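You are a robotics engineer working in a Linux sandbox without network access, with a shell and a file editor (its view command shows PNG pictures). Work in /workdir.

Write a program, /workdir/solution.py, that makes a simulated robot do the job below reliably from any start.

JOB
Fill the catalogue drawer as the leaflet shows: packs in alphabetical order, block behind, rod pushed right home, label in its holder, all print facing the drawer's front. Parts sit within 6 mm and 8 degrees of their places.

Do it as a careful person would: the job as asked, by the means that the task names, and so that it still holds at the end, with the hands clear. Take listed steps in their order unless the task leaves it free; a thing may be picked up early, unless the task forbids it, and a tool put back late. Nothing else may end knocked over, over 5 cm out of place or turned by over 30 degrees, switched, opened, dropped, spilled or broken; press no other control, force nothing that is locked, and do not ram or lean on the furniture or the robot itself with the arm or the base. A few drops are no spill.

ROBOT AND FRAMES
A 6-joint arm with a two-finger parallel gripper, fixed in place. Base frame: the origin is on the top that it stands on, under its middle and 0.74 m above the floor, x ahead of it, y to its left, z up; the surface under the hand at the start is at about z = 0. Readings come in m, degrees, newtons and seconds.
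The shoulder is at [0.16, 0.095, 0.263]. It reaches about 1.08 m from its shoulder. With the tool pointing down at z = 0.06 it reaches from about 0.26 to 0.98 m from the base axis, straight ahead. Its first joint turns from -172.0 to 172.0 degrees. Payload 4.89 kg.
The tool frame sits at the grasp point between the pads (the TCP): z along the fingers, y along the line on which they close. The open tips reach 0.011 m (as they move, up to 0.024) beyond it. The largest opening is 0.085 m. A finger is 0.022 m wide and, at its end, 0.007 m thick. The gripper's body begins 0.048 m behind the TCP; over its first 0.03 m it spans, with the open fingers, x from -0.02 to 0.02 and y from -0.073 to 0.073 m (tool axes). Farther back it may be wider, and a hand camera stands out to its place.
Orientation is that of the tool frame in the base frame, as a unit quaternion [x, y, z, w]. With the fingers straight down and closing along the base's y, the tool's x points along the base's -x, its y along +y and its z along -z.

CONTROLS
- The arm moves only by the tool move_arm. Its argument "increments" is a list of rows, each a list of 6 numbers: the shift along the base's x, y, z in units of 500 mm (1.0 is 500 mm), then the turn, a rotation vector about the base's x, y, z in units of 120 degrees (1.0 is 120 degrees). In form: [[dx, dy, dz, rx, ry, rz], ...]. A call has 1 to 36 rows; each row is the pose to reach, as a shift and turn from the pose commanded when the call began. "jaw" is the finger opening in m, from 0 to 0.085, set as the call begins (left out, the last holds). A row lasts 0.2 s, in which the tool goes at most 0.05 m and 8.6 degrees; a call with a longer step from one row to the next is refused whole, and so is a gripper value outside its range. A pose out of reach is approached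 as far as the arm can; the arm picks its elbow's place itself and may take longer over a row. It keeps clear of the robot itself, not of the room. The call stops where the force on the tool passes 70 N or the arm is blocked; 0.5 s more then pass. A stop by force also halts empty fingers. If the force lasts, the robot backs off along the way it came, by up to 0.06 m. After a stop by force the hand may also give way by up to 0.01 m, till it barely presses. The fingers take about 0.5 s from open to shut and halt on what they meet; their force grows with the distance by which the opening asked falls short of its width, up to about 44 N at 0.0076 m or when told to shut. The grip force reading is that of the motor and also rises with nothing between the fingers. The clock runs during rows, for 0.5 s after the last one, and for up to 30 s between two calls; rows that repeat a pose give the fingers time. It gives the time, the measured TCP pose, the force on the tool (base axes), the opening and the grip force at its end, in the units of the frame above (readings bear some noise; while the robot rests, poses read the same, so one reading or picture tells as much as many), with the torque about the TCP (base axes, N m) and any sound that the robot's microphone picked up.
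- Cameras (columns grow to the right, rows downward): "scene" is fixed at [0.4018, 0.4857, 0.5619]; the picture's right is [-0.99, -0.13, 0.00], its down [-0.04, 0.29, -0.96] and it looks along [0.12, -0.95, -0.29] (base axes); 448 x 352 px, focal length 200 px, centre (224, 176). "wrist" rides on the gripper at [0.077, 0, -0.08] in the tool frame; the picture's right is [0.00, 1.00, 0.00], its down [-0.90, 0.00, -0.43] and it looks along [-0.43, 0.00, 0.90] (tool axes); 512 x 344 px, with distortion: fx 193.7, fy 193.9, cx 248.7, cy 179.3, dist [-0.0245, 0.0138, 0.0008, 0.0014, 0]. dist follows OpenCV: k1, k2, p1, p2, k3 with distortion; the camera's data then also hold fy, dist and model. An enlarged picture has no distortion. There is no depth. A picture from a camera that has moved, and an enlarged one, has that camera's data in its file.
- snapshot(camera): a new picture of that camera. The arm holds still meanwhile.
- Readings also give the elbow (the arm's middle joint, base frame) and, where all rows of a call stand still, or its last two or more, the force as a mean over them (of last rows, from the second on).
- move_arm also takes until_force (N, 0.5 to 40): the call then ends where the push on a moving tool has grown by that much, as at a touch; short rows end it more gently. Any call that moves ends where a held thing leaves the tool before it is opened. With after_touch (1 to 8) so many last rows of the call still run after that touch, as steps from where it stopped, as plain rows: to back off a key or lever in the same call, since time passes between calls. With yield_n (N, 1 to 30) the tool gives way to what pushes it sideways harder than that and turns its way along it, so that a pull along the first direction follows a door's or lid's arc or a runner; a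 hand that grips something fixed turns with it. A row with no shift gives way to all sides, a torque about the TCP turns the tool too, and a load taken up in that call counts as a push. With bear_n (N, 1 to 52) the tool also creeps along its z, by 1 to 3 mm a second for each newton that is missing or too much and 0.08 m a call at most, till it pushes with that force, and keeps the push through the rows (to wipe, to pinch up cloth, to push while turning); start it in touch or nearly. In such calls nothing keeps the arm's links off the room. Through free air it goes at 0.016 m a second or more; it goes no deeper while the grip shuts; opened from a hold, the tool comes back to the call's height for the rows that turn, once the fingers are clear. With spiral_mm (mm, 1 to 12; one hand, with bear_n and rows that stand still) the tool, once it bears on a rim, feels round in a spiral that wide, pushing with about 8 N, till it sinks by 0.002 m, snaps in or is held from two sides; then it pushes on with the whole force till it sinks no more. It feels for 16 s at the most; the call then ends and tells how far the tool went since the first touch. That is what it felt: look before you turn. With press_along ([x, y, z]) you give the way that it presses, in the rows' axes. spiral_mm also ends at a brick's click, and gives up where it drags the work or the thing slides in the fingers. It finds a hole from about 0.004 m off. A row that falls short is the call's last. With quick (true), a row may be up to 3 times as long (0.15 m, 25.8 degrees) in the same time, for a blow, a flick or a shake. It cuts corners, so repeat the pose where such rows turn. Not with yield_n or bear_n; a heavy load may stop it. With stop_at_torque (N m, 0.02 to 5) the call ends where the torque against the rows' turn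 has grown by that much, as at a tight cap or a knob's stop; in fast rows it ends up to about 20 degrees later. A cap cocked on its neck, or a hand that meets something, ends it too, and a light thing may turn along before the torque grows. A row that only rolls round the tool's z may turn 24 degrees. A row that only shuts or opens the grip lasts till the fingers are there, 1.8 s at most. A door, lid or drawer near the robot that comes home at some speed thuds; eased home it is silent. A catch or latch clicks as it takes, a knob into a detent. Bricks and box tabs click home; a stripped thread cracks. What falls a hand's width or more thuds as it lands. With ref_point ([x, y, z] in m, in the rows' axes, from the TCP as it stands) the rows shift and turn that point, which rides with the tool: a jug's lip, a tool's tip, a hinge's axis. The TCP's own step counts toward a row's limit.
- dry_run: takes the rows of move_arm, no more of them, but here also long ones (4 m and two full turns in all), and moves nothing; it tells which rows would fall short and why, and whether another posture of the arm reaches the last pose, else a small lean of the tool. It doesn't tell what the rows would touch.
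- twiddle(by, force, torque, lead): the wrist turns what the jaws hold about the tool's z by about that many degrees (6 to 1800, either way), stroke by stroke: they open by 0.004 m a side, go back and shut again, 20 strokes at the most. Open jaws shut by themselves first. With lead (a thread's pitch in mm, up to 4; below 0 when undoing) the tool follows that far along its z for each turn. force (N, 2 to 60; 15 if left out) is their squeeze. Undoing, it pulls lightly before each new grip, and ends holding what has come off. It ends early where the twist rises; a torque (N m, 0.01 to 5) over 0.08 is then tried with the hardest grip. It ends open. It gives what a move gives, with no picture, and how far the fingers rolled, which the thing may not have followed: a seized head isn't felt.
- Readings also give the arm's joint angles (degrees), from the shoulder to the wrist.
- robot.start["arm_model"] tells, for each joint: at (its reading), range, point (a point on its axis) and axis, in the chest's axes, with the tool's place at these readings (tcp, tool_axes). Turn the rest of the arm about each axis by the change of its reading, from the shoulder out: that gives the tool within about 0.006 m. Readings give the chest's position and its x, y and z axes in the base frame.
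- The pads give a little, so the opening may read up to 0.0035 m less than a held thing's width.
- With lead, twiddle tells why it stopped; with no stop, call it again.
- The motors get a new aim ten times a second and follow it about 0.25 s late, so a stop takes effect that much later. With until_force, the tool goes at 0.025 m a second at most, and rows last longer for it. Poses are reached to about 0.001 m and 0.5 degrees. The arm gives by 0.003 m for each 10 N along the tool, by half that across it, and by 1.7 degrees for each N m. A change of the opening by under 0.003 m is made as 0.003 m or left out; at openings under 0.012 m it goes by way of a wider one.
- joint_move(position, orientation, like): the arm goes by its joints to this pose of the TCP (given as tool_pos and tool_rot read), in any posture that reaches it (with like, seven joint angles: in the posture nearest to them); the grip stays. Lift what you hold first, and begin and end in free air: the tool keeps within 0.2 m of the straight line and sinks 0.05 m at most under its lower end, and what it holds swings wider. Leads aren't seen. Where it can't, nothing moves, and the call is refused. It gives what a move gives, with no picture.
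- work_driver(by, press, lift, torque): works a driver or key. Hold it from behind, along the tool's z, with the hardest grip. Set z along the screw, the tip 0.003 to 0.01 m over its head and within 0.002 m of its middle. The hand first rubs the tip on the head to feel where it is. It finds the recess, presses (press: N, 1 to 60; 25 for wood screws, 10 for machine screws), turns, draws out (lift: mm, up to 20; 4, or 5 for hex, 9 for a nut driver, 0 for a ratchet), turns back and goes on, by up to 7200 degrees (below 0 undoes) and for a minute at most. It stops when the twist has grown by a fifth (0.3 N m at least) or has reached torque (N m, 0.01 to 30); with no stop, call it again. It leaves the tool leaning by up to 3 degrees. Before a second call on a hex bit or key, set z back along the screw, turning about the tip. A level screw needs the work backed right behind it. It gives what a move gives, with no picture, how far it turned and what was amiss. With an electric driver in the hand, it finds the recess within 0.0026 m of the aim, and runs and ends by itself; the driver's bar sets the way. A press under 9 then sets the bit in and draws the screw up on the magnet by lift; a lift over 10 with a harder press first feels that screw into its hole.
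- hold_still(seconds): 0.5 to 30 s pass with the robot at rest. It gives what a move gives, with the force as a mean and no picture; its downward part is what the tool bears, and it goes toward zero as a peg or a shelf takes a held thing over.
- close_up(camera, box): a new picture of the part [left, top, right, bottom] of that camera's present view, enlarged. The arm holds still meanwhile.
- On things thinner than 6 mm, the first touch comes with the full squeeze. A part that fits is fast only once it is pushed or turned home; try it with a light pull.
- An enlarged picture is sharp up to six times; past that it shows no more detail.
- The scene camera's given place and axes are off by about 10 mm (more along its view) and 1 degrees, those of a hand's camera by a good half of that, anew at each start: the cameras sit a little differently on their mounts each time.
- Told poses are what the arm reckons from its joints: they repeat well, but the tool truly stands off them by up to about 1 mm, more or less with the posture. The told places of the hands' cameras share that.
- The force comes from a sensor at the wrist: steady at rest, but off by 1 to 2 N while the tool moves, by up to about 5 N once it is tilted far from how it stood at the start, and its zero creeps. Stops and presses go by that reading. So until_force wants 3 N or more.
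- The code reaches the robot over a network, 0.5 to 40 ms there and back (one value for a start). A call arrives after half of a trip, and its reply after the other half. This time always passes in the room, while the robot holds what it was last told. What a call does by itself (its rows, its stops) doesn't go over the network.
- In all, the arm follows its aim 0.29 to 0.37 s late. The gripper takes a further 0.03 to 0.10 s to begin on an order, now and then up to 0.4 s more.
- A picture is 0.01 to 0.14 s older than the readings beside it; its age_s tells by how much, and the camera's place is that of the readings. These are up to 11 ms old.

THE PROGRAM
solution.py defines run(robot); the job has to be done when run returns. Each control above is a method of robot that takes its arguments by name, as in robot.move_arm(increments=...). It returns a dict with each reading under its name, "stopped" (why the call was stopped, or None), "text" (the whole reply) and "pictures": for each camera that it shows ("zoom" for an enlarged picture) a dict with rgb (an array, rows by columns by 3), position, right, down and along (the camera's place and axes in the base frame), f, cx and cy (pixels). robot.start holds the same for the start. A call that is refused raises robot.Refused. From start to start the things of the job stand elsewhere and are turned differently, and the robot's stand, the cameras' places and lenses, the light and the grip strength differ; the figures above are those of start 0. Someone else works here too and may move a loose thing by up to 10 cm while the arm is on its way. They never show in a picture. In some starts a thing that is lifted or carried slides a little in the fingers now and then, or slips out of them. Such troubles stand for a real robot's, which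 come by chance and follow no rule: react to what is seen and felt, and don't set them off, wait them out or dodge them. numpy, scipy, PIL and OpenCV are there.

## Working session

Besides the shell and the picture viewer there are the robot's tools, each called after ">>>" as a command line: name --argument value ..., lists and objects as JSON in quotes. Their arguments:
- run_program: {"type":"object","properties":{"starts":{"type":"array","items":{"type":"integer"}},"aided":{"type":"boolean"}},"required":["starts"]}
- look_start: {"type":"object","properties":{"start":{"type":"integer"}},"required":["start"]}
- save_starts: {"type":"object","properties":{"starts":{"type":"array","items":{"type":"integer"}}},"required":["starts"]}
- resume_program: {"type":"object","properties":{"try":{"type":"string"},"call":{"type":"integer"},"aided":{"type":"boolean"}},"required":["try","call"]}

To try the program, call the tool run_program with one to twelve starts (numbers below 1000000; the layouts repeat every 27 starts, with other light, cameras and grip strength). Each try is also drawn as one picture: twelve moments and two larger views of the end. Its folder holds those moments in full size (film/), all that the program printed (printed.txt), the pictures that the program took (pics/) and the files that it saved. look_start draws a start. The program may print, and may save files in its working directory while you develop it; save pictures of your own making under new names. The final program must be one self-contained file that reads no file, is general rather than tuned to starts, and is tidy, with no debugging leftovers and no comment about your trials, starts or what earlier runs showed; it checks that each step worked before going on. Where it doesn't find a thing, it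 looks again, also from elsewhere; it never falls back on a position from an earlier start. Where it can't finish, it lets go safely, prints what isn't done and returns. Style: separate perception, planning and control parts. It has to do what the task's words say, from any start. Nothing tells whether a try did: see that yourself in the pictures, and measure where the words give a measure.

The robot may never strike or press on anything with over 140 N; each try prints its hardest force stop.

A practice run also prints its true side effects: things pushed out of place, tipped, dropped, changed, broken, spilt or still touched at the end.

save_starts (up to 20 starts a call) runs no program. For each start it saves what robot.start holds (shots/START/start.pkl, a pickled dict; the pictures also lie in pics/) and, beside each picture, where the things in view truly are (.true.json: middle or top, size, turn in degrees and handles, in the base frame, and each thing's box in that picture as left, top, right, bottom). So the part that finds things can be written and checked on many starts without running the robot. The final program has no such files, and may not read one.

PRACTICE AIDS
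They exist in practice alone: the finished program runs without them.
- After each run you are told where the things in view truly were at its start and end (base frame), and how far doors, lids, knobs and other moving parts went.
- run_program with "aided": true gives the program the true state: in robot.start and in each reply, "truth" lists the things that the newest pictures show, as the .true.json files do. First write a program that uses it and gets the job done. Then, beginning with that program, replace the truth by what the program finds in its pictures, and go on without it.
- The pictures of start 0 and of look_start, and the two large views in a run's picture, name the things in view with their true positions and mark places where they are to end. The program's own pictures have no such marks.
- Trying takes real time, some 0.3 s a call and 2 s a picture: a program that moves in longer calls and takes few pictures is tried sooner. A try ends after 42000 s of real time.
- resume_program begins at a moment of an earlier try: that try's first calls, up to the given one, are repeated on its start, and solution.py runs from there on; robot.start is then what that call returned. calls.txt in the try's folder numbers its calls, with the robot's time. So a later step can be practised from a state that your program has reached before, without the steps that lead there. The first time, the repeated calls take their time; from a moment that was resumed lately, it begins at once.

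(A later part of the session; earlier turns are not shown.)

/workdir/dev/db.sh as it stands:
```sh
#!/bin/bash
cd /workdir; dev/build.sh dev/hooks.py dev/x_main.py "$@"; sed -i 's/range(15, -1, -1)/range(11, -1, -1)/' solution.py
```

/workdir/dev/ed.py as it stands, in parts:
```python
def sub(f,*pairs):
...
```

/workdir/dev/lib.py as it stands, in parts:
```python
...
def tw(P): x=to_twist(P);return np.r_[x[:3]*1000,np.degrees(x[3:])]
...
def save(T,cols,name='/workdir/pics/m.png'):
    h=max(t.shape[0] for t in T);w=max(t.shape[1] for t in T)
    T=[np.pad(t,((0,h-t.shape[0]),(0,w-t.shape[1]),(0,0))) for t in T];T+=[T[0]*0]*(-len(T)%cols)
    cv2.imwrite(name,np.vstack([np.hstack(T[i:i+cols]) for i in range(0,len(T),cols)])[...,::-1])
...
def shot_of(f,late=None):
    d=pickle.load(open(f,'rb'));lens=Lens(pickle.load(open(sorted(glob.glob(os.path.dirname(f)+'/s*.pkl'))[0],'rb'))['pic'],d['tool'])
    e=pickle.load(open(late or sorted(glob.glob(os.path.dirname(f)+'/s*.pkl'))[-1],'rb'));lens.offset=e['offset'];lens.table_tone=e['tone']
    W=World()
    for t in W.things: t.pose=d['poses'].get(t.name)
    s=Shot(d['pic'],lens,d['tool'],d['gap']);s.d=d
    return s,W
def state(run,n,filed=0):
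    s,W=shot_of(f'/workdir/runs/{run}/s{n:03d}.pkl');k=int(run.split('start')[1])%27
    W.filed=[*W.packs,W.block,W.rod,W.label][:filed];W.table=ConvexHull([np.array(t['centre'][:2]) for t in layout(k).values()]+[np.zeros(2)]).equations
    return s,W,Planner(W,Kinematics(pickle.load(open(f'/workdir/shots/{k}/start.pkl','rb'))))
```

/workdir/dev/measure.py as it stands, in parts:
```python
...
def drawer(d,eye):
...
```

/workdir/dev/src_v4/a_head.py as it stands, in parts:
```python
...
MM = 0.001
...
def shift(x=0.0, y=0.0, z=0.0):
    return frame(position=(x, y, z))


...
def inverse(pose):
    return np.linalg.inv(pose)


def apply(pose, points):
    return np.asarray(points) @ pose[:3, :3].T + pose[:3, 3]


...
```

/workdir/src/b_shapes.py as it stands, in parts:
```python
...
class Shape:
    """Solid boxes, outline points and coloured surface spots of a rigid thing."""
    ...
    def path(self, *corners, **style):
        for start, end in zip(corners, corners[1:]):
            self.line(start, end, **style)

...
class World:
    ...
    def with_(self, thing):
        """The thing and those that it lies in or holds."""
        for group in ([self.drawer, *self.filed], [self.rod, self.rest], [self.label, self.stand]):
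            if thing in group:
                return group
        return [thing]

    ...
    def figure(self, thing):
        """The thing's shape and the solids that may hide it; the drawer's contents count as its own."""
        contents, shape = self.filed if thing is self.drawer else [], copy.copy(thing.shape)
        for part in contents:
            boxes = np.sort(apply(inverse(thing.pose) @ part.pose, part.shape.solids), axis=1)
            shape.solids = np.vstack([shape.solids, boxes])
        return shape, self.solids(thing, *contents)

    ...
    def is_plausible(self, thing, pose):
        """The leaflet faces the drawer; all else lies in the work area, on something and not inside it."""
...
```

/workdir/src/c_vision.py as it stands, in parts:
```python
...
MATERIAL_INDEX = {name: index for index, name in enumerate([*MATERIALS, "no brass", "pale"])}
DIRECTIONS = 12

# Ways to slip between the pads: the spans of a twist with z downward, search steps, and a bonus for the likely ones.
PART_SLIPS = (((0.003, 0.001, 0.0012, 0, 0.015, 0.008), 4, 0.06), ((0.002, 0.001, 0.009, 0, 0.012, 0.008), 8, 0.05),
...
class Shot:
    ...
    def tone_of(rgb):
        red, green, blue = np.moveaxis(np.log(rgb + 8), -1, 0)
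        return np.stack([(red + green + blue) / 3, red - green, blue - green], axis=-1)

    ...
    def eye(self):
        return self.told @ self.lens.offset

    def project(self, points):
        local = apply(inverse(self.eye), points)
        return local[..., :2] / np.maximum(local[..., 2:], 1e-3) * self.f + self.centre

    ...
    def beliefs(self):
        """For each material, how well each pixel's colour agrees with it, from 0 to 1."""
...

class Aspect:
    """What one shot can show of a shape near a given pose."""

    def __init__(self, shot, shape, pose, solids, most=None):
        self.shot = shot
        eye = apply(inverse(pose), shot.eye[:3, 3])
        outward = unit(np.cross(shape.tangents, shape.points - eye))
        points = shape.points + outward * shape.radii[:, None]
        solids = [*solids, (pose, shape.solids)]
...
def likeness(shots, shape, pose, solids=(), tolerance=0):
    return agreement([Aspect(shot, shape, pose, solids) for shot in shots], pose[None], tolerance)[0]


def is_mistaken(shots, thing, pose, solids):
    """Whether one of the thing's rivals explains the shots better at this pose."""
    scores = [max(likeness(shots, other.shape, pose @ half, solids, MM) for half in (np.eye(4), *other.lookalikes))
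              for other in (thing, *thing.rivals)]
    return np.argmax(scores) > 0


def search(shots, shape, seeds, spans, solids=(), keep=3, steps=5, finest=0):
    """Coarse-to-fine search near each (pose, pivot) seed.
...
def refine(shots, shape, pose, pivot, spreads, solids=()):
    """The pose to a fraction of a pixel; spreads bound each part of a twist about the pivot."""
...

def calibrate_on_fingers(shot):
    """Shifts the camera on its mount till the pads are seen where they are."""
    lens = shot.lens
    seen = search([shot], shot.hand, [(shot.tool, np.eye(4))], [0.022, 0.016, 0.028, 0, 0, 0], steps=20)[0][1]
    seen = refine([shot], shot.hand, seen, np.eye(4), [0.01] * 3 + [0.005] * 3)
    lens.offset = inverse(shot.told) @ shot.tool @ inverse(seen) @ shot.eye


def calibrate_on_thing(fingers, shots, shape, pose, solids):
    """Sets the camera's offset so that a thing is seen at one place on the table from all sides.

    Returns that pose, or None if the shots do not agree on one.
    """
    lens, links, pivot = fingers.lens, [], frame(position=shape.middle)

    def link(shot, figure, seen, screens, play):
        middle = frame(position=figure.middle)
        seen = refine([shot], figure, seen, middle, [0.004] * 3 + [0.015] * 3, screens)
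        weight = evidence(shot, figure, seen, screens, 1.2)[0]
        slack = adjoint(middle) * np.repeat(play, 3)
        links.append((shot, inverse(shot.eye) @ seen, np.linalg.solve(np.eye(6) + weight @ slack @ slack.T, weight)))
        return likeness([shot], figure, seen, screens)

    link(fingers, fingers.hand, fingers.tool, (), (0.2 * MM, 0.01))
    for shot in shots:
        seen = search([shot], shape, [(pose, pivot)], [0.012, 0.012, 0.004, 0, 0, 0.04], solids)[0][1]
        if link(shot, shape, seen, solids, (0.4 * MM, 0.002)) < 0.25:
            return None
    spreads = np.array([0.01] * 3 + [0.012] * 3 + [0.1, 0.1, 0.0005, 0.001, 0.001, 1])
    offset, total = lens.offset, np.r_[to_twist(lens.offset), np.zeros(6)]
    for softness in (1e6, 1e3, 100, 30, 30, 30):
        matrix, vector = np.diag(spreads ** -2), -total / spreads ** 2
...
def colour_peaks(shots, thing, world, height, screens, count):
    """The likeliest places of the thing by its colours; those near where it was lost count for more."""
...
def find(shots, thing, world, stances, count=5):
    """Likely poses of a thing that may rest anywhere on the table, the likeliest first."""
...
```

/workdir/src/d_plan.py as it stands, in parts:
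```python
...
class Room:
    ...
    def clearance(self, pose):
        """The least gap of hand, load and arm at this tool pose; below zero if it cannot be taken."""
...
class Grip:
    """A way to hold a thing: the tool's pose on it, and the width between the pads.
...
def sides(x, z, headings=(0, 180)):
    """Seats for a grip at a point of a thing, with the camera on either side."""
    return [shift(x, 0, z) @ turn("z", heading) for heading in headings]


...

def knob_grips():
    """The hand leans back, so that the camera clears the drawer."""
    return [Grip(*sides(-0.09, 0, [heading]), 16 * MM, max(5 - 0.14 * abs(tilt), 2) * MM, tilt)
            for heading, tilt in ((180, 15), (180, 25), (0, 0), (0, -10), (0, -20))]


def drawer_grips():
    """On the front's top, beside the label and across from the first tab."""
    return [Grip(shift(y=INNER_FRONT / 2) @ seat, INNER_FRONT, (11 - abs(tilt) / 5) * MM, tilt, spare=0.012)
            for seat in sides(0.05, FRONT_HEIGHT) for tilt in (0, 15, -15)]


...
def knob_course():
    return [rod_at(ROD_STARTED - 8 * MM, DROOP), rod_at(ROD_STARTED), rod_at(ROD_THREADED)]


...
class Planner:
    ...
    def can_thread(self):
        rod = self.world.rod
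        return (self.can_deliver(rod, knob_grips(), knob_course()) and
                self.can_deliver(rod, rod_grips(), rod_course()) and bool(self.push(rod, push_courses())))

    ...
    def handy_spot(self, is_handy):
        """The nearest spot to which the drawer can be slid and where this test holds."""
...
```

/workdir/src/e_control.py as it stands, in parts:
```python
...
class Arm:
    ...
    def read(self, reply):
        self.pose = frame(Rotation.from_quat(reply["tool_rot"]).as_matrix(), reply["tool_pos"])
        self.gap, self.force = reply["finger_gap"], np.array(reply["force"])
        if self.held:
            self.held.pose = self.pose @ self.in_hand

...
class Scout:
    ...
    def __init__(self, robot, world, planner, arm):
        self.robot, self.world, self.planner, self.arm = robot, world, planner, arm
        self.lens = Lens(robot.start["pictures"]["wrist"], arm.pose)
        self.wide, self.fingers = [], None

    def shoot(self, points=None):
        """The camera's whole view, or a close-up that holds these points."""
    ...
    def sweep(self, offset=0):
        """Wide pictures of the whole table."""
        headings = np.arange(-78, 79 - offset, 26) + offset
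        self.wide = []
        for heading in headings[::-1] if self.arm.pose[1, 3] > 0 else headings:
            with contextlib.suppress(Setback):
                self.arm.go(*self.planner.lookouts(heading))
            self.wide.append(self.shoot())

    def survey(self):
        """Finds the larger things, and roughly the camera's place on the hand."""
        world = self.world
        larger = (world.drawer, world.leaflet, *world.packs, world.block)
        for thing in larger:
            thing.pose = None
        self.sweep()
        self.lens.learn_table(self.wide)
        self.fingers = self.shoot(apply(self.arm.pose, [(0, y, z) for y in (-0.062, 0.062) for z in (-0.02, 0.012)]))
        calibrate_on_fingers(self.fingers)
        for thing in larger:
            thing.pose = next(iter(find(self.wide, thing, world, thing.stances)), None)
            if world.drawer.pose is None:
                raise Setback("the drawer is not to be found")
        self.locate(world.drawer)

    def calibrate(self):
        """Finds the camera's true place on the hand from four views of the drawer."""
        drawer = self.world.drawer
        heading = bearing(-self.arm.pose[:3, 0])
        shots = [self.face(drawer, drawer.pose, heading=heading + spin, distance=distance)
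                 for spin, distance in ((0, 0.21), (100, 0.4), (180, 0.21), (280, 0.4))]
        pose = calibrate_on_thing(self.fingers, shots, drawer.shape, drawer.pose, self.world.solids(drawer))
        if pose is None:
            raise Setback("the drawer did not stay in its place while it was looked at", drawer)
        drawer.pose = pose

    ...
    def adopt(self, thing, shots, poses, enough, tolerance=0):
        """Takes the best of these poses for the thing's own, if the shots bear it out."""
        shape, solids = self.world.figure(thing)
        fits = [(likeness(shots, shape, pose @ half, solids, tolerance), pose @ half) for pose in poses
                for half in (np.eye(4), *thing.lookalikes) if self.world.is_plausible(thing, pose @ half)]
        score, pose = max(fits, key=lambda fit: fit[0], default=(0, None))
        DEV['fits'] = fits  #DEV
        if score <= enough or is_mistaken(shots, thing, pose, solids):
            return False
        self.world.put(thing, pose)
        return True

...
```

```bash
cd /workdir && python - <<'E'
exec(open('/workdir/dev/ed.py').read())
sub('src/c_vision.py',(("def calibrate_on_fingers(shot):","def calibrate_on_thing"),'''def calibrate_on_fingers(shot):
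    """Shifts the camera on its mount till the pads are seen where they are."""
    seen = search([shot], shot.pads, [(shot.tool, np.eye(4))], [0.022, 0.016, 0.028, 0, 0, 0], steps=12)[0][1]
    seen = refine([shot], shot.pads, seen, np.eye(4), [0.01] * 3 + [0.005] * 3)
    shot.lens.offset = inverse(shot.told) @ shot.tool @ inverse(seen) @ shot.eye


'''),("link(fingers, fingers.hand,","link(fingers, fingers.pads,"),
("class Aspect:",'''class HandShot(Shot):
    """The mean of shots from several places, in which the hand alone stays sharp."""

    def __init__(self, shots):
        vars(self).update(vars(shots[0]), _distances=None, _beliefs=None)
        self.rgb = np.mean([shot.rgb for shot in shots], axis=0)
        self.tone = self.tone_of(self.rgb)
        self.pads, self.hand = self.hand, Shape(1)  # here the hand is the subject, and hides nothing


class Aspect:'''))
E
grep -n "def calibrate_on_fingers" -A9 src/c_vision.py; cat dev/ed.py; grep -n "copy\." src/*.py
cat > dev/t_fing2.py <<'E'
exec(open('/workdir/dev/lib.py').read())
R=[]
for run in sorted(glob.glob('/workdir/runs/05[47]_*')+glob.glob('/workdir/runs/06[4569]_*')+glob.glob('/workdir/runs/07[45]_*')):
    fs=sorted(glob.glob(run+'/s*.pkl'))[:8]
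    if len(fs)<8: continue
    S=[shot_of(f)[0] for f in fs];final=S[0].lens.offset.copy()
    wide=[s for s in S if s.d['pic'].get('dist') is not None];zoom=S[-1]
    if len(wide)!=7: continue
    res=[]
    for sh in (wide,[zoom]):
        b=HandShot(sh)
        b.lens.offset=np.eye(4);calibrate_on_fingers(b)
        p=apply(inverse(b.told@final),b.tool[:3,3])
        res.append(np.r_[(apply(b.lens.offset,p)-apply(final,p))*1000,likeness([b],b.pads,b.tool)])
    R.append(res)
    if np.abs(np.array(res)[:,:3]).max()>1: print(run[-12:],np.array(res).ravel())
R=np.array(R);print(len(R));print(np.median(R,0));print(np.median(np.abs(R-np.median(R,0)),0)*1.48);print(R[:,:,3].min(0));print(np.abs(R[:,0]-R[:,1]).max(0),(R[:,0]-R[:,1]).std(0))
E
time python dev/t_fing2.py
```

```text
336:def calibrate_on_fingers(shot):
337-    """Shifts the camera on its mount till the pads are seen where they are."""
338-    seen = search([shot], shot.pads, [(shot.tool, np.eye(4))], [0.022, 0.016, 0.028, 0, 0, 0], steps=12)[0][1]
339-    seen = refine([shot], shot.pads, seen, np.eye(4), [0.01] * 3 + [0.005] * 3)
340-    shot.lens.offset = inverse(shot.told) @ shot.tool @ inverse(seen) @ shot.eye
341-
342-
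343-def calibrate_on_thing(fingers, shots, shape, pose, solids):
344-    """Sets the camera's offset so that a thing is seen at one place on the table from all sides.
345-
def sub(f,*pairs):
    f='/workdir/'+f;s=open(f).read()
    for a,b in pairs:
        if isinstance(a,tuple):
            i=s.index(a[0]);j=s.index(a[1],i) if a[1] else len(s);s=s[:i]+b+s[j:]
        else:
            assert s.count(a)==1,(f,a,s.count(a));s=s.replace(a,b)
    open(f,'w').write(s)
src/b_shapes.py:318:        contents, shape = self.filed if thing is self.drawer else [], copy.copy(thing.shape)
074_start205 [-0.25  0.1   1.23  0.5  -0.45 -0.2   1.09  0.49]
074_start206 [ 0.68  0.42  2.15  0.5   0.97 -0.05  1.85  0.53]
075_start210 [-6.66  5.93 20.64  0.49 -6.55  5.76 20.25  0.52]
72
[[-0.   -0.09 -0.05  0.51]
 [-0.01 -0.08 -0.14  0.54]]
[[0.21 0.23 0.23 0.03]
 [0.1  0.1  0.06 0.03]]
[0.44 0.46]
[0.74 0.73 0.73 0.07] [0.24 0.27 0.23 0.02]
real	0m44.309s
user	0m44.716s
sys	0m0.922s
```

```bash
cd /workdir && python - <<'E'
exec(open('/workdir/dev/ed.py').read())
sub('src/e_control.py',("""        self.fingers = self.shoot(apply(self.arm.pose, [(0, y, z) for y in (-0.062, 0.062) for z in (-0.02, 0.012)]))
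        calibrate_on_fingers(self.fingers)
""","""        calibrate_on_fingers(HandShot(self.wide))
"""),("""        pose = calibrate_on_thing(self.fingers, shots,""","""        fingers = self.shoot(apply(self.arm.pose, [(0, y, z) for y in (-0.062, 0.062) for z in (-0.02, 0.012)]))
        pose = calibrate_on_thing(HandShot([fingers]), shots,"""),("        self.wide, self.fingers = [], None\n","        self.wide = []\n"))
E
cat > /tmp/t.py <<'E'
exec(open('/workdir/dev/lib.py').read())
f=sorted(glob.glob('/workdir/runs/075_start207/s*.pkl'))[-1]
s,W,P=state('075_start207',int(f[-7:-4]),6)
for g in knob_grips():
    poses=[W.drawer.pose@st@g.hold for st in knob_course()]
    room=P.room(g.width,W.rod,inverse(g.hold),W.with_(W.drawer))
    print([round(room.clearance(p)*1000,1) for p in poses],round(P.room(g.width,ignore=[W.rod]).clearance(poses[-1])*1000,1))
E
python /tmp/t.py
```

```text
[-1000.0, -1000.0, np.float64(7.6)] 4.4
[-1000.0, -1000.0, np.float64(-34.8)] -34.8
[-1000.0, np.float64(-35.0), np.float64(13.0)] 2.0
[-1000.0, -1000.0, np.float64(12.5)] 3.0
[-1000.0, -1000.0, np.float64(-14.5)] -14.5
```

```bash
cd /workdir && sed -i "s/075_start207/074_start204/g" /tmp/t.py; python /tmp/t.py; grep -h "gripped rod 0.01\|gripped rod 0.0 " runs/06[4-9]*/log.txt runs/074*/log.txt | sed 's/\[ */[/g; s/  */ /g' | awk '{print $5, $8, $11}' | sort | tr '\n' ';'; grep -h "measure rod" runs/06[4-9]*/log.txt runs/074*/log.txt | sed 's/.*R\[ */[/; s/  */ /g' | awk '$2<-30{print $2,$3,$NF}' | tr '\n' ';'; grep -n "def rod_shape" -A16 src/b_shapes.py
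```

```text
[np.float64(-1.8), np.float64(10.4), np.float64(12.4)] 4.4
[-1000.0, -1000.0, np.float64(11.6)] 10.5
[np.float64(3.2), np.float64(13.3), np.float64(10.1)] 2.0
[np.float64(2.7), np.float64(12.9), np.float64(12.6)] 3.0
[-1000.0, np.float64(-1.2), np.float64(12.3)] 7.7
0.0 6.7] -3.01;0.0 7.3] -2.72;0.0 7.4] -2.77;0.0 7.5] -2.87;0.0 7.7] -2.87;0.0 8. -0.75;0.0148 0.6] -1.66;0.0148 3.2] -1.02;0.0151 1.5] -0.65;0.0152 1.5] -0.88;0.0155 -0.8] 0.4;0.0155 0. 0.06;0.0155 0.1] 0.25;0.0155 0.3] 0.12;0.0155 0.6] 0.37;0.0155 0.7] 0.24;0.0155 0.9] 0.3;0.0156 -0.2] -0.29;0.0156 -0.3] -0.55;0.0156 0. -0.21;0.0156 0. -0.41;0.0156 0.1] -0.64;0.0156 0.1] 0.36;0.0156 0.2] 0.16;0.0156 0.2] 0.58;0.0156 0.4] -0.23;0.0156 0.5] 0.28;0.0156 0.6] -0.01;0.0156 0.6] -0.45;0.0156 0.8] -0.41;0.0156 0.9] -0.13;0.0156 1. 0.23;0.0156 1. 0.31;0.0157 0. 0.45;0.0157 0.1] -0.08;0.0157 0.1] 0.12;0.0157 0.3] -0.23;0.0157 0.4] 0.04;0.0157 0.4] 0.29;0.0157 0.7] -0.37;0.0157 0.8] -0.33;0.0157 1.2] -0.23;0.0157 1.4] -0.22;0.0157 1.5] -0.5;0.016 0.5] -0.08;0.016 0.6] -0.37;0.016 1.1] -0.26;0.0161 0.2] -0.19;0.0161 0.4] -0.36;-60.5 13. t4;-52.4 13. t4;-52.3 13. t3;-51.1 13. t3;-50.1 13. t3;-51.6 13. t4;-52.7 13. t3;-51.6 13. t3;-62.6 13. t3;-52.2 13. t8;-49.4 13. t3;-49.9 13. t4;-81.8 13. t7;-53. 13. t3;-54.7 13. t4;-50.5 13. t3;-62.5 13. t4;-51.8 13. t3;-51.1 13. t4;-50.4 13. t3;-51.7 13. t3;-53.5 13. t3;-50.5 13. t3;-50.2 13. t3;-52.4 13. t3;-83.4 13. t10;-49.3 13. t3;-52.4 13. t3;-50.5 13. t3;-49.1 13. t6;-53. 13. t3;-53.2 13. t3;-60.4 13. t9;-50.7 13. t3;-51.1 13. t3;-85.1 13. t3;-50.4 13. t3;-51.3 13. t4;-52. 13. t3;141:def rod_shape():
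142-    """The point is at +x, the knob at -x."""
143-    shape = Shape(2.5)
144-    for wide, high in ((5.5, 5.5), (7.3, 3), (3, 7.3)):
145-        shape.solid((-95, -81), (-wide, wide), (-high, high))
146-    shape.solid((-97, -79), (-4, 4), (-4, 4))
147-    shape.solid((-79, 96.5), (-0.4, 0.4), (-0.4, 0.4))
148-    shape.barrel((-95, 0, 0), (-81, 0, 0), 8, 8, 1.2)
149-    shape.barrel((-76, 0, 0), (92, 0, 0), 2.36, 2.36, 3.5)
150-    shape.barrel((92, 0, 0), (97, 0, 0), 2.36, 0.75, 0.6)
151-    for x, radius in ((-97, 6), (-95, 8), (-81, 8), (-79, 6)):
152-        shape.path(*[(x, radius * np.cos(a), radius * np.sin(a)) for a in np.linspace(0, 2 * np.pi, 21)], glossy=True)
153-    shape.paint("brass", range(-70, 93, 12), [0], [0.5])
154-    shape.paint("brass", (-93, -90.5, -88, -85.5, -83), (-4.5, 4.5), [6])
155-    shape.paint("no brass", (83, 86, 89, 92), (-5.5, 5.5), [0])
156-    return shape
157-
```

```bash
cd /workdir && python - <<'E'
exec(open('/workdir/dev/ed.py').read())
sub('src/d_plan.py',(("def knob_grips():","def drawer_grips"),'''def knob_grips():
    """As far past the knob's axis as the table allows. The hand may lean back, so that the camera clears the drawer."""
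    return [Grip(*sides(-0.09, 0, [heading]), 16 * MM, depth * MM, tilt, cost=-depth / 4) for heading, tilt, depth in
            ((180, 15, 2), (180, 25, 2), (0, 0, 5), (0, 0, 2), (0, -10, 3.5), (0, -10, 2), (0, -20, 2))]


'''))
E
cat > /tmp/t.py <<'E'
exec(open('/workdir/dev/lib.py').read())
for run in sorted(glob.glob('/workdir/runs/075_*')):
    if '210' in run: continue
    f=sorted(glob.glob(run+'/s*.pkl'))[-1]
    s,W,P=state(os.path.basename(run),int(f[-7:-4]),6)
    print(run,P.can_thread() or tw(inverse(W.drawer.pose@shift(y=.078))@P.handy_spot(P.can_thread)@shift(y=.078)))
E
python /tmp/t.py; dev/db.sh; dev/l.sh 075_start208 100 470 'SETB|SETD|STEP|gripped|SLIDE|accept3' | cut -c1-130 | head -50; dev/l.sh 075_start199 40 140 'blue|askew' | cut -c1-130
```

```text
/workdir/runs/075_start199 [  0.08   0.08  -0.15   0.1    0.02 -15.  ]
/workdir/runs/075_start207 [-0.21  0.03 -0.83  0.09  0.01 30.  ]
/workdir/runs/075_start208 [  0.     0.11  -0.3    0.14   0.12 -15.  ]
/workdir/runs/075_start209 [  0.14   0.07  -0.23   0.1   -0.04 -15.  ]
/workdir/runs/075_start211 True
/workdir/runs/075_start212 [-0.12 -0.06 -0.07 -0.03 -0.06 30.  ]
/workdir/runs/075_start213 [-0.07  0.06 -0.6   0.08 -0.04 15.  ]
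[102 177] gripped yellow pack 0.0235 [0. -0.1 0.7] [0.45 0.27 -0.32 0.01 -0.14 -0.07]
[106 183] SETBACK the yellow pack slipped out of the fingers
[129 215] accept3 yellow pack [0.71 0.55] [824.37 -113.79 45.84] 148.4 T[824. -114. 46.] y148.0 t0
[137 238] gripped yellow pack 0.0235 [-0.9 -0.3 0.3] [0.13 0.16 -0.03 -0.08 0.14 0.02]
[139 241] SETBACK the yellow pack slipped out of the fingers
[158 268] accept3 yellow pack [0.81 0.51 0.46] [856.81 -61.96 12.46] 148.0 [0. 1. -0.] T[857. -62. 12.] y148.0 t90
[164 284] gripped yellow pack 0.0753 [-1.3 0.8 0.6] [-0.27 0.22 -0.15 0.06 0.07 -0.1 ]
[165 286] SETDOWN yellow pack [0.85 -0.05 0.06] [1. 0. 0.]
[197 340] accept3 yellow pack [0.66 0.56 0.52] [857.63 -91.68 62.54] 82.3 [1. 0. 0.] T[858. -92. 63.] y-106.0 t90
[209 357] SETBACK the yellow pack cannot be reached
[230 385] accept3 yellow pack [0.66 0.57 0.53] [857.75 -91.8 62.36] 82.2 [1. 0. 0.] T[858. -92. 63.] y-106.0 t90
[245 415] SETBACK the yellow pack cannot be reached
[270 451] accept3 yellow pack [0.65 0.55 0.51] [857.52 -91.54 62.66] 100.3 [1. 0. 0.] T[858. -92. 63.] y-106.0 t90
[276 465] gripped yellow pack 0.0235 [0.4 -1.2 2. ] [0.23 -0.68 -0.33 -0.02 0.22 -0.06]
[277 467] SETDOWN yellow pack [0.86 -0.09 0. ] [0. 0. 1.]
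[299 508] accept3 yellow pack [0.76 0.57] [856.98 -90.14 45.63] 100.4 T[857. -90. 46.] y100.0 t0
[306 528] gripped yellow pack 0.0235 [0. 0.1 0.6] [-0.29 0.38 0.07 0.01 -0.15 0.09]
[322 557] STEP (2,) cpu 117
[328 569] gripped green pack 0.0235 [-0.7 0.1 0.1] [0.05 -0.15 -0.03 -0.26 -0.01 -0.06]
[344 595] STEP (3,) cpu 119
[351 612] gripped blue pack 0.0235 [-0.4 0.2 1.8] [0.06 0.41 -0.04 -0.24 -0.09 0.12]
[368 643] STEP (4,) cpu 121
[374 655] gripped purple pack 0.0235 [0.2 -0.4 -0.1] [-0.04 0.12 -0.09 -0.09 -0.05 -0.09]
[376 659] SETBACK the purple pack slipped out of the fingers
[395 688] accept3 purple pack [0.74 0.57] [886.05 -447.89 45.28] 12.4 T[886. -448. 46.] y12.0 t0
[401 702] gripped purple pack 0.0235 [0. 0.2 -0.4] [0.2 0.03 0.03 0.18 -0.03 0.14]
[403 704] SETBACK the purple pack slipped out of the fingers
[423 737] accept3 purple pack [0.74 0.57] [886.02 -447.79 45.98] 12.1 T[886. -448. 46.] y12.0 t0
[429 752] gripped purple pack 0.0235 [-0.6 0.1 0.3] [-0.53 0.44 -0.74 -0.2 0.17 0.21]
[445 779] STEP (5,) cpu 146
[452 795] gripped block 0.0179 [0.3 0.2 0.1] [0.07 -0.54 -0.02 0.08 -0.34 -0.11]
[467 822] STEP start_rod cpu 148
[467 822] SETBACK there is no room to work at the drawer
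[470 854] SETBACK there is no room to work at the drawer
[51 78] REJECT blue pack [0.01 0. ] [61.58 1093.03 46. ] 175.8 T[45. 695. 46.] y-82.0 t0
[55 93] REJECT blue pack [0.23 0.2 0.17] [149.91 -156.91 46. ] -167.5 T[45. 695. 46.] y-82.0 t0
[59 105] REJECT blue pack [0.05 0.05 0.05] [11.6 1070.29 46. ] 89.5 T[45. 695. 46.] y-82.0 t0
[62 107] REJECT blue pack [0.09 0.09 0.06] [138.79 1132.38 46. ] 89.9 T[45. 695. 46.] y-82.0 t0
[90 151] askew at [410. 280. 50.]
[90 151] REJECT3 blue pack [] [362.34 321.94 45.59] -34.4 T[45. 695. 46.] y-82.0 t0
[99 191] askew at [360. 320. 30.]
[99 191] REJECT3 blue pack [] [362.81 321.62 45.11] -34.3 T[45. 695. 46.] y-82.0 t0
[121 251] accept blue pack [0.69 0.69 0.54] [44.75 694.8 46.02] -81.9 T[45. 695. 46.] y-82.0 t0
[130 262] accept3 blue pack [0.76 0.56] [44.74 695.27 45.94] -81.9 T[45. 695. 46.] y-82.0 t0
```

```bash
cd /workdir && dev/l.sh 075_start208 197 212 | cut -c1-150; sed -n '/^def calibrate_on_thing/,$p' src/c_vision.py | sed -n '38,200p'; sed -n '/^class Thing/,$p' src/b_shapes.py
```

```text
[197 340] accept3 yellow pack [0.66 0.56 0.52] [857.63 -91.68 62.54] 82.3 [1. 0. 0.] T[858. -92. 63.] y-106.0 t90
[200 344] accept yellow pack [0.52 0.52 0.4 ] [853.71 -75.64 62.46] 82.5 [1. -0. -0.] T[858. -92. 63.] y-106.0 t90
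[203 349] accept yellow pack [0.56 0.56 0.53] [857.63 -91.38 62.5 ] 81.6 [1. 0. 0.] T[858. -92. 63.] y-106.0 t90
[206 353] accept yellow pack [0.5 0.5 0.38] [853.89 -75.42 62.42] 82.4 [1. -0. -0.] T[858. -92. 63.] y-106.0 t90
[209 357] accept yellow pack [0.57 0.57 0.52] [857.15 -91.34 62.46] 81.4 [1. 0. 0.] T[858. -92. 63.] y-106.0 t90
[209 357] SETBACK the yellow pack cannot be reached
[212 360] REJECT yellow pack [0.65 0.49 0.42] [857.62 -91.74 62.48] 81.5 [1. 0. 0.] T[858. -92. 63.] y-106.0 t90


def colour_votes(shots, thing, height, screens, falloff):
    """Places at this height, how strongly the shots show the thing's colours there, and how well they see them."""
    cell, corner, cells = 0.01, np.array([-0.3, -1.15]), (150, 230)
    plane = np.array([[cell, 0, corner[0]], [0, cell, corner[1]], [0, 0, height], [0, 0, 1]])
    places = np.dstack([*np.meshgrid(*map(np.arange, cells)), np.ones(cells[::-1])]) @ plane[:3].T
    votes = voters = 0
    for shot in shots:
        free = shot.mask(screens)
        layers = np.dstack([free] + [free * shot.beliefs[MATERIAL_INDEX[mark]] ** 2 for mark in thing.marks])
        camera = np.array([[shot.f, 0, shot.centre[0]], [0, shot.f, shot.centre[1]], [0, 0, 1]])
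        layers = cv2.warpPerspective(cv2.blur(layers, (5, 5)), camera @ inverse(shot.eye)[:3] @ plane, cells,
                                     flags=cv2.WARP_INVERSE_MAP | cv2.INTER_LINEAR)
        layers = cv2.GaussianBlur(layers, (0, 0), (0.01 + thing.shape.radius / 6) / cell)
        local = apply(inverse(shot.eye), places)
        say = layers[..., 0] * (local[..., 2] > 0) * (0.55 / np.linalg.norm(local, axis=2)) ** falloff
        votes += say * np.prod(layers[..., 1:] / (layers[..., :1] + 0.05), axis=2).clip(0) ** (0.5 / len(thing.marks))
        voters += say
    return places, votes, voters


def colour_peaks(shots, thing, world, height, screens, count):
    """The likeliest places of the thing by its colours; those near where it was lost count for more."""
    places, votes, voters = colour_votes(shots, thing, height, screens, 3)
    score = votes / (voters + 0.3) * world.in_work_area(places)
    if thing.lost_at is not None:
        score /= 1 + np.linalg.norm(places - thing.lost_at, axis=2) / 0.15
    peaks = []
    for _ in range(count):
        peaks.append(places.reshape(-1, 3)[score.argmax()])
        score[np.linalg.norm(places - peaks[-1], axis=2) < 0.03 + 0.4 * thing.shape.radius] = -1
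    return peaks


def colour_centre(shots, thing, world, near):
    """The point in space, not far from this one, where all the shots show the thing's colours."""
    layers = [colour_votes(shots, thing, height, (), 0)[:2] for height in np.arange(0, 0.125, 0.01)]
    places, votes = map(np.array, zip(*layers))
    votes *= world.in_work_area(places) & (np.linalg.norm((places - near)[..., :2], axis=-1) < 0.06)
    return places.reshape(-1, 3)[votes.argmax()]


def best_shots(shots, place, solids, count=3):
    """The nearest shots that have this place in view."""
    near = place + 0.03 * np.vstack([np.eye(3), -np.eye(3)[:2]])
    showing = [shot for shot in shots if shot.shows(near, solids).sum() >= 2]
    return sorted(showing, key=lambda shot: np.linalg.norm(shot.eye[:3, 3] - place))[:count]


def level_pivot(shape, pose):
    """A frame on the shape, at its middle, whose z points up when the shape has this pose."""
    return inverse(pose) @ shift(*apply(pose, shape.middle)) @ turn("z", bearing(pose[:3, 0]))


def search_round(shots, shape, place, stances, solids):
    """Searches all headings of a shape that rests near this place."""
    found = []
    for stance in stances:
        centred = shift(*-apply(stance, shape.middle)[:2]) @ stance
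        poses = [shift(*place[:2]) @ turn("z", heading) @ centred for heading in range(0, 360, 30)]
        found += search(shots, shape, [(pose, level_pivot(shape, pose)) for pose in poses],
                        on_table(0.012 + 0.4 * shape.radius, 15), solids, keep=max(5 - len(stances), 2))
    return sorted(found, key=lambda entry: -entry[0])


def search_askew(shots, shape, place, slants, solids):
    """The best poses of a shape near this place or on the table under it, at any of these slants and any heading."""
    seeds, way = [], 0.012 + 0.35 * shape.radius
    for slant, heading in itertools.product(slants, range(0, 360, 30)):
        pose = turn("z", heading) @ slant @ frame(position=-shape.middle)
        resting = way / 2 - apply(pose, shape.points)[:, 2].min()
        for height in (resting, place[2])[:2 if place[2] > resting + way / 3 else 1]:
            seeds.append((shift(*place[:2], height) @ pose, level_pivot(shape, pose)))
    found = search(shots, shape, seeds, [way, way, way / 2, 0, 0, 0.26], solids, keep=30, steps=3, finest=way / 8)
    return fit_freely(shots, shape, fit_freely(shots, shape, [pose for _, pose, _ in found], solids), solids)


def fit_freely(shots, shape, poses, solids):
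    """The best fits near these poses when the shape may lean and rise."""
    rolls = bool(shape.corners[-1, 2] > 0.01)
    spans = np.array([0.008, 0.008, 0.008, 0.16 * rolls, 0.16, 0.16])
    seeds = [(pose, frame(position=shape.middle)) for pose in poses]
    found = search(shots, shape, seeds, spans, solids, keep=8, steps=2)
    return [refine(shots, shape, pose, pivot, spans / 4 + 1e-5, solids) for _, pose, pivot in found[:4]]


def find(shots, thing, world, stances, count=5):
    """Likely poses of a thing that may rest anywhere on the table, the likeliest first."""
    found, (shape, solids) = [], world.figure(thing)
    for peak in colour_peaks(shots, thing, world, apply(stances[0], shape.middle)[2], solids, count):
        showing = best_shots(shots, peak, solids)
        fits = search_round(showing, shape, peak, stances, solids) if showing else []
        found += [fit for fit in fits if not is_mistaken(showing, thing, fit[1], solids)]
    poses = []
    for _, pose, _ in sorted(found, key=lambda entry: -entry[0]):
        if world.is_plausible(thing, pose) and all(
                np.linalg.norm(apply(pose - other, thing.shape.middle)) > 0.04 for other in poses):
            poses.append(pose)
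    return poses


def stripe_shows(shot, pose):
    """Whether the label shows the red stripe of its printed side where this pose has it."""
    if unit(apply(inverse(pose), shot.eye[:3, 3]))[1] > -0.12:
        return False
    grid = np.array([[(x, -1, z) for x in range(-24, 25, 3)] for z in np.arange(24, 33, 0.5)]) * MM
    redness = cv2.remap(shot.tone[..., 1], np.float32(shot.project(apply(pose, grid))), None, cv2.INTER_LINEAR)
    return np.median(redness.max(0)) - shot.lens.table_tone[1] > 0.35
class Thing:
    """A named thing, and where it was last seen.

    stances and fallen are the ways in which it rests on the table, slants those in which it may
    lie against something; lookalikes are the turns that leave most of its outline as it is, and
    rivals the things that it may be mistaken for.
    """

    def __init__(self, name, shape, marks, stances=(np.eye(4),), fallen=(), slants=(), lookalikes=(), enough=0.4):
        self.name, self.shape, self.marks, self.stances, self.fallen = name, shape, marks, stances, fallen
        self.slants, self.lookalikes, self.enough = slants, lookalikes, enough
        self.pose = self.holder = self.lost_at = None
        self.rivals = []

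    @property
    def middle(self):
        return apply(self.pose, self.shape.middle)

    @property
    def is_in_holder(self):
        if self.holder is None or self.holder.pose is None:
            return False
        distance, angle = apart(self.pose, self.holder.pose @ self.stances[0])
        return distance < 8 * MM and abs(angle - 90) > 85

    def lose(self):
        """Forgets the pose, all but the place on the table."""
        if self.pose is not None:
            self.lost_at, self.pose = self.middle * (1, 1, 0), None


class World:
    """Everything on the table that the job is about."""

    def __init__(self):
        self.drawer = Thing("drawer", drawer_shape(), ("front", "oak"), enough=0.3)
        self.packs = [Thing(f"{colour} pack", pack_shape(rank), (colour, colour, "cards"), fallen=FLAT + ON_END,
                            slants=ALL_SLANTS, lookalikes=half_turns(PACK_HEIGHT))
                      for rank, colour in enumerate(PACK_COLOURS)]
        self.block = Thing("block", block_shape(), ("walnut", "brass"), fallen=(FLAT[0], ON_END[0]), slants=ALL_SLANTS)
        self.rod = Thing("rod", rod_shape(), ("brass",), (shift(z=20 * MM), shift(z=5.3 * MM) @ turn("y", 1.85)),
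                         slants=[turn("y", pitch) for pitch in range(-48, 49, 6)], enough=0.33)
        self.rest = Thing("rod rest", rest_shape(), ("brown",))
        self.label = Thing("label", label_shape(), ("paper",), (shift(z=6 * MM), FACE_UP),
                           (FACE_DOWN, np.eye(4), half_turns(LABEL_HEIGHT)[0]), ALL_SLANTS)
        self.stand = Thing("label stand", stand_shape(), ("brown",))
        self.leaflet = Thing("leaflet", leaflet_shape(), ("paper", "paper", "walnut"), (turn("x", 60),))
        self.plinth = Thing("robot stand", Shape(10).solid((-153, 153), (-218, 132), (83, 104)), ())
        self.plinth.shape.solid((-5, 125), (-65, 65), (100, 330))
        self.plinth.pose = np.eye(4)
        self.loose = [*self.packs, self.block, self.rest, self.rod, self.stand, self.label]
        self.things = [self.drawer, self.leaflet, self.plinth, *self.loose]
        self.rod.holder, self.label.holder = self.rest, self.stand
        for pack in self.packs:
            pack.rivals = [other for other in self.packs if other is not pack]
        self.filed, self.table = [], None

    @property
    def rod_depth(self):
        """How far the rod's point is past the face of the drawer's front."""
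        return apply(inverse(self.drawer.pose) @ self.rod.pose, (ROD_HALF, 0, 0))[1]

    def put(self, thing, pose):
        """Notes a new pose; the drawer takes its contents along."""
        if thing is self.drawer:
            for part in self.filed:
                part.pose = pose @ inverse(thing.pose) @ part.pose
        thing.pose = pose

    def with_(self, thing):
        """The thing and those that it lies in or holds."""
        for group in ([self.drawer, *self.filed], [self.rod, self.rest], [self.label, self.stand]):
            if thing in group:
                return group
        return [thing]

    def loose_near(self, place):
        return [thing for thing in self.loose if thing.pose is not None and thing not in self.filed
                and np.linalg.norm(thing.middle - place) < thing.shape.radius + 0.11]

    def solids(self, *but):
        return [(thing.pose, thing.shape.solids) for thing in self.things
                if thing.pose is not None and thing not in but]

    def figure(self, thing):
        """The thing's shape and the solids that may hide it; the drawer's contents count as its own."""
        contents, shape = self.filed if thing is self.drawer else [], copy.copy(thing.shape)
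        for part in contents:
            boxes = np.sort(apply(inverse(thing.pose) @ part.pose, part.shape.solids), axis=1)
            shape.solids = np.vstack([shape.solids, boxes])
        return shape, self.solids(thing, *contents)

    def bounds(self):
        """The pole on the robot's stand, a ceiling for the arm, and the wall, which runs roughly along the leaflet."""
        bounds = [(np.eye(4), np.array([[[-0.095, -0.175, 0], [-0.085, -0.165, 1.5]], [[-2, -2, 0.92], [2, 2, 2]]]))]
        if self.leaflet.pose is not None:
            wall = [[[-half, back, 0], [half, 0.8, 2]] for half, back in ((0.4, 0.19), (0.6, 0.25), (2, 0.33))]
            bounds.append((upright(self.leaflet.pose), np.array(wall)))
        return bounds

    def in_work_area(self, places, margin=0.2):
        """Before the arm and in its reach, round the things of the job, and neither on nor behind the leaflet."""
        inside = (np.linalg.norm(places[..., :2], axis=-1) < 1.2) & (places[..., 0] > -0.12)
        if self.drawer.pose is not None:
            inside &= np.linalg.norm(places - self.drawer.middle, axis=-1) < 0.75
        if self.leaflet.pose is not None:
            local = apply(inverse(upright(self.leaflet.pose)), places)
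            inside &= local[..., 1] < np.where(np.abs(local[..., 0]) < 0.22, -0.012, 0.15)
        if self.table is not None:
            inside &= (places[..., :2] @ self.table[:, :2].T + self.table[:, 2]).max(-1) < margin
        return inside

    def mark_table(self):
        """The table is known to reach at least as far as things stand on it."""
        self.table = ConvexHull([thing.middle[:2] for thing in self.things if thing.pose is not None]).equations

    def is_plausible(self, thing, pose):
        """The leaflet faces the drawer; all else lies in the work area, on something and not inside it."""
        if thing is self.leaflet:
            return apply(inverse(upright(pose)), self.drawer.middle)[1] < 0
        points, others = apply(pose, thing.shape.points), Boxes(self.figure(thing)[1])
        gaps = others.distances(points) - np.abs(thing.shape.radii)
        core = others.distances(apply(pose, thing.shape.solids.mean(1)))[0]
        borne = points[:, 2].min() < 4.5 * MM or gaps.min() < 8 * MM or thing.holder and thing.holder.pose is None
        return (borne and np.mean(gaps < -0.5 * MM) < 0.2 and core > -2 * MM and points[:, 2].min() > -6 * MM
                and self.in_work_area(apply(pose, thing.shape.middle)))
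```

```bash
cd /workdir && python - <<'E'
exec(open('/workdir/dev/ed.py').read())
sub('src/c_vision.py',("    return np.argmax(scores) > 0\n","    return max(scores) > scores[0] + NEAR_TIE\n"),
("DIRECTIONS = 12\n","DIRECTIONS = 12\nNEAR_TIE = 0.015  # a difference in likeness that tells nothing\n"))
sub('src/e_control.py',("""        fits = [(likeness(shots, shape, pose @ half, solids, tolerance), pose @ half) for pose in poses
                for half in (np.eye(4), *thing.lookalikes) if self.world.is_plausible(thing, pose @ half)]
""","""        turns = [(np.eye(4), 0), *((half, NEAR_TIE) for half in thing.lookalikes)]
        fits = [(likeness(shots, shape, pose @ half, solids, tolerance) - doubt, pose @ half)
                for pose in poses for half, doubt in turns if self.world.is_plausible(thing, pose @ half)]
"""))
E
cat > /tmp/t.py <<'E'
exec(open('/workdir/dev/lib.py').read())
for run in ('075_start199','074_start199'):
    fs=sorted(glob.glob(f'/workdir/runs/{run}/s*.pkl'))
    wide=[shot_of(f)[0] for f in fs[:7]]
    s,W=shot_of([f for f in fs if int(f[-7:-4])>52][0])
    th=W.packs[3];th.pose=None
    print(np.array(colour_peaks(wide,th,W,0.046,W.figure(th)[1],14))[:,:2].ravel())
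T=[]
for s in wide:
    u=s.project(np.array([.045,.695,.046]))
    if 30<u[0]<480 and 30<u[1]<310:
        x,y=u.astype(int);c=lambda a:cv2.resize(a[y-30:y+30,x-30:x+30],None,fx=4,fy=4)
        T+=[c(s.rgb.clip(0,255).astype('u1')),c(np.dstack([(s.beliefs[MATERIAL_INDEX[m]].astype(float)*255).astype('u1') for m in ('purple','cards','blue')]))]
save(T,6,'/tmp/m.png')
E
python /tmp/t.py
```

```text
[-0.01  1.14  0.06  1.14  0.19 -0.07  0.15 -0.12  0.13  1.14  0.56 -0.12  0.06  0.68  0.17 -0.01  0.22 -0.13  0.49 -0.14  0.2   1.14  0.12 -0.06  0.43 -0.16  0.35 -0.16]
[-0.01  1.14  0.06  1.14  0.19 -0.07  0.15 -0.12  0.56 -0.12  0.05  0.68  0.15 -0.02  0.13  1.14  0.22 -0.13  0.2   1.14  0.47 -0.15  0.22 -0.01  0.36 -0.16  0.26 -0.08]
```

View /tmp/m.png

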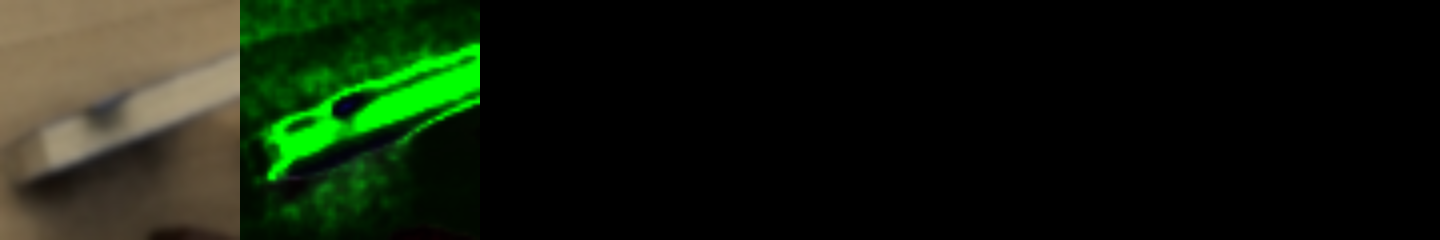

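```bash
cd /workdir && python - <<'E'
exec(open('/workdir/dev/ed.py').read())
sub('src/c_vision.py',("def find(shots, thing, world, stances, count=5):","def find(shots, thing, world, stances):"),
("apply(stances[0], shape.middle)[2], solids, count):","apply(stances[0], shape.middle)[2], solids, max(10 - len(stances), 5)):"))
E
dev/db.sh; rm -rf runs/0[0-3]*/pics runs/0[0-3]*/film
```

```text
(no output)
```

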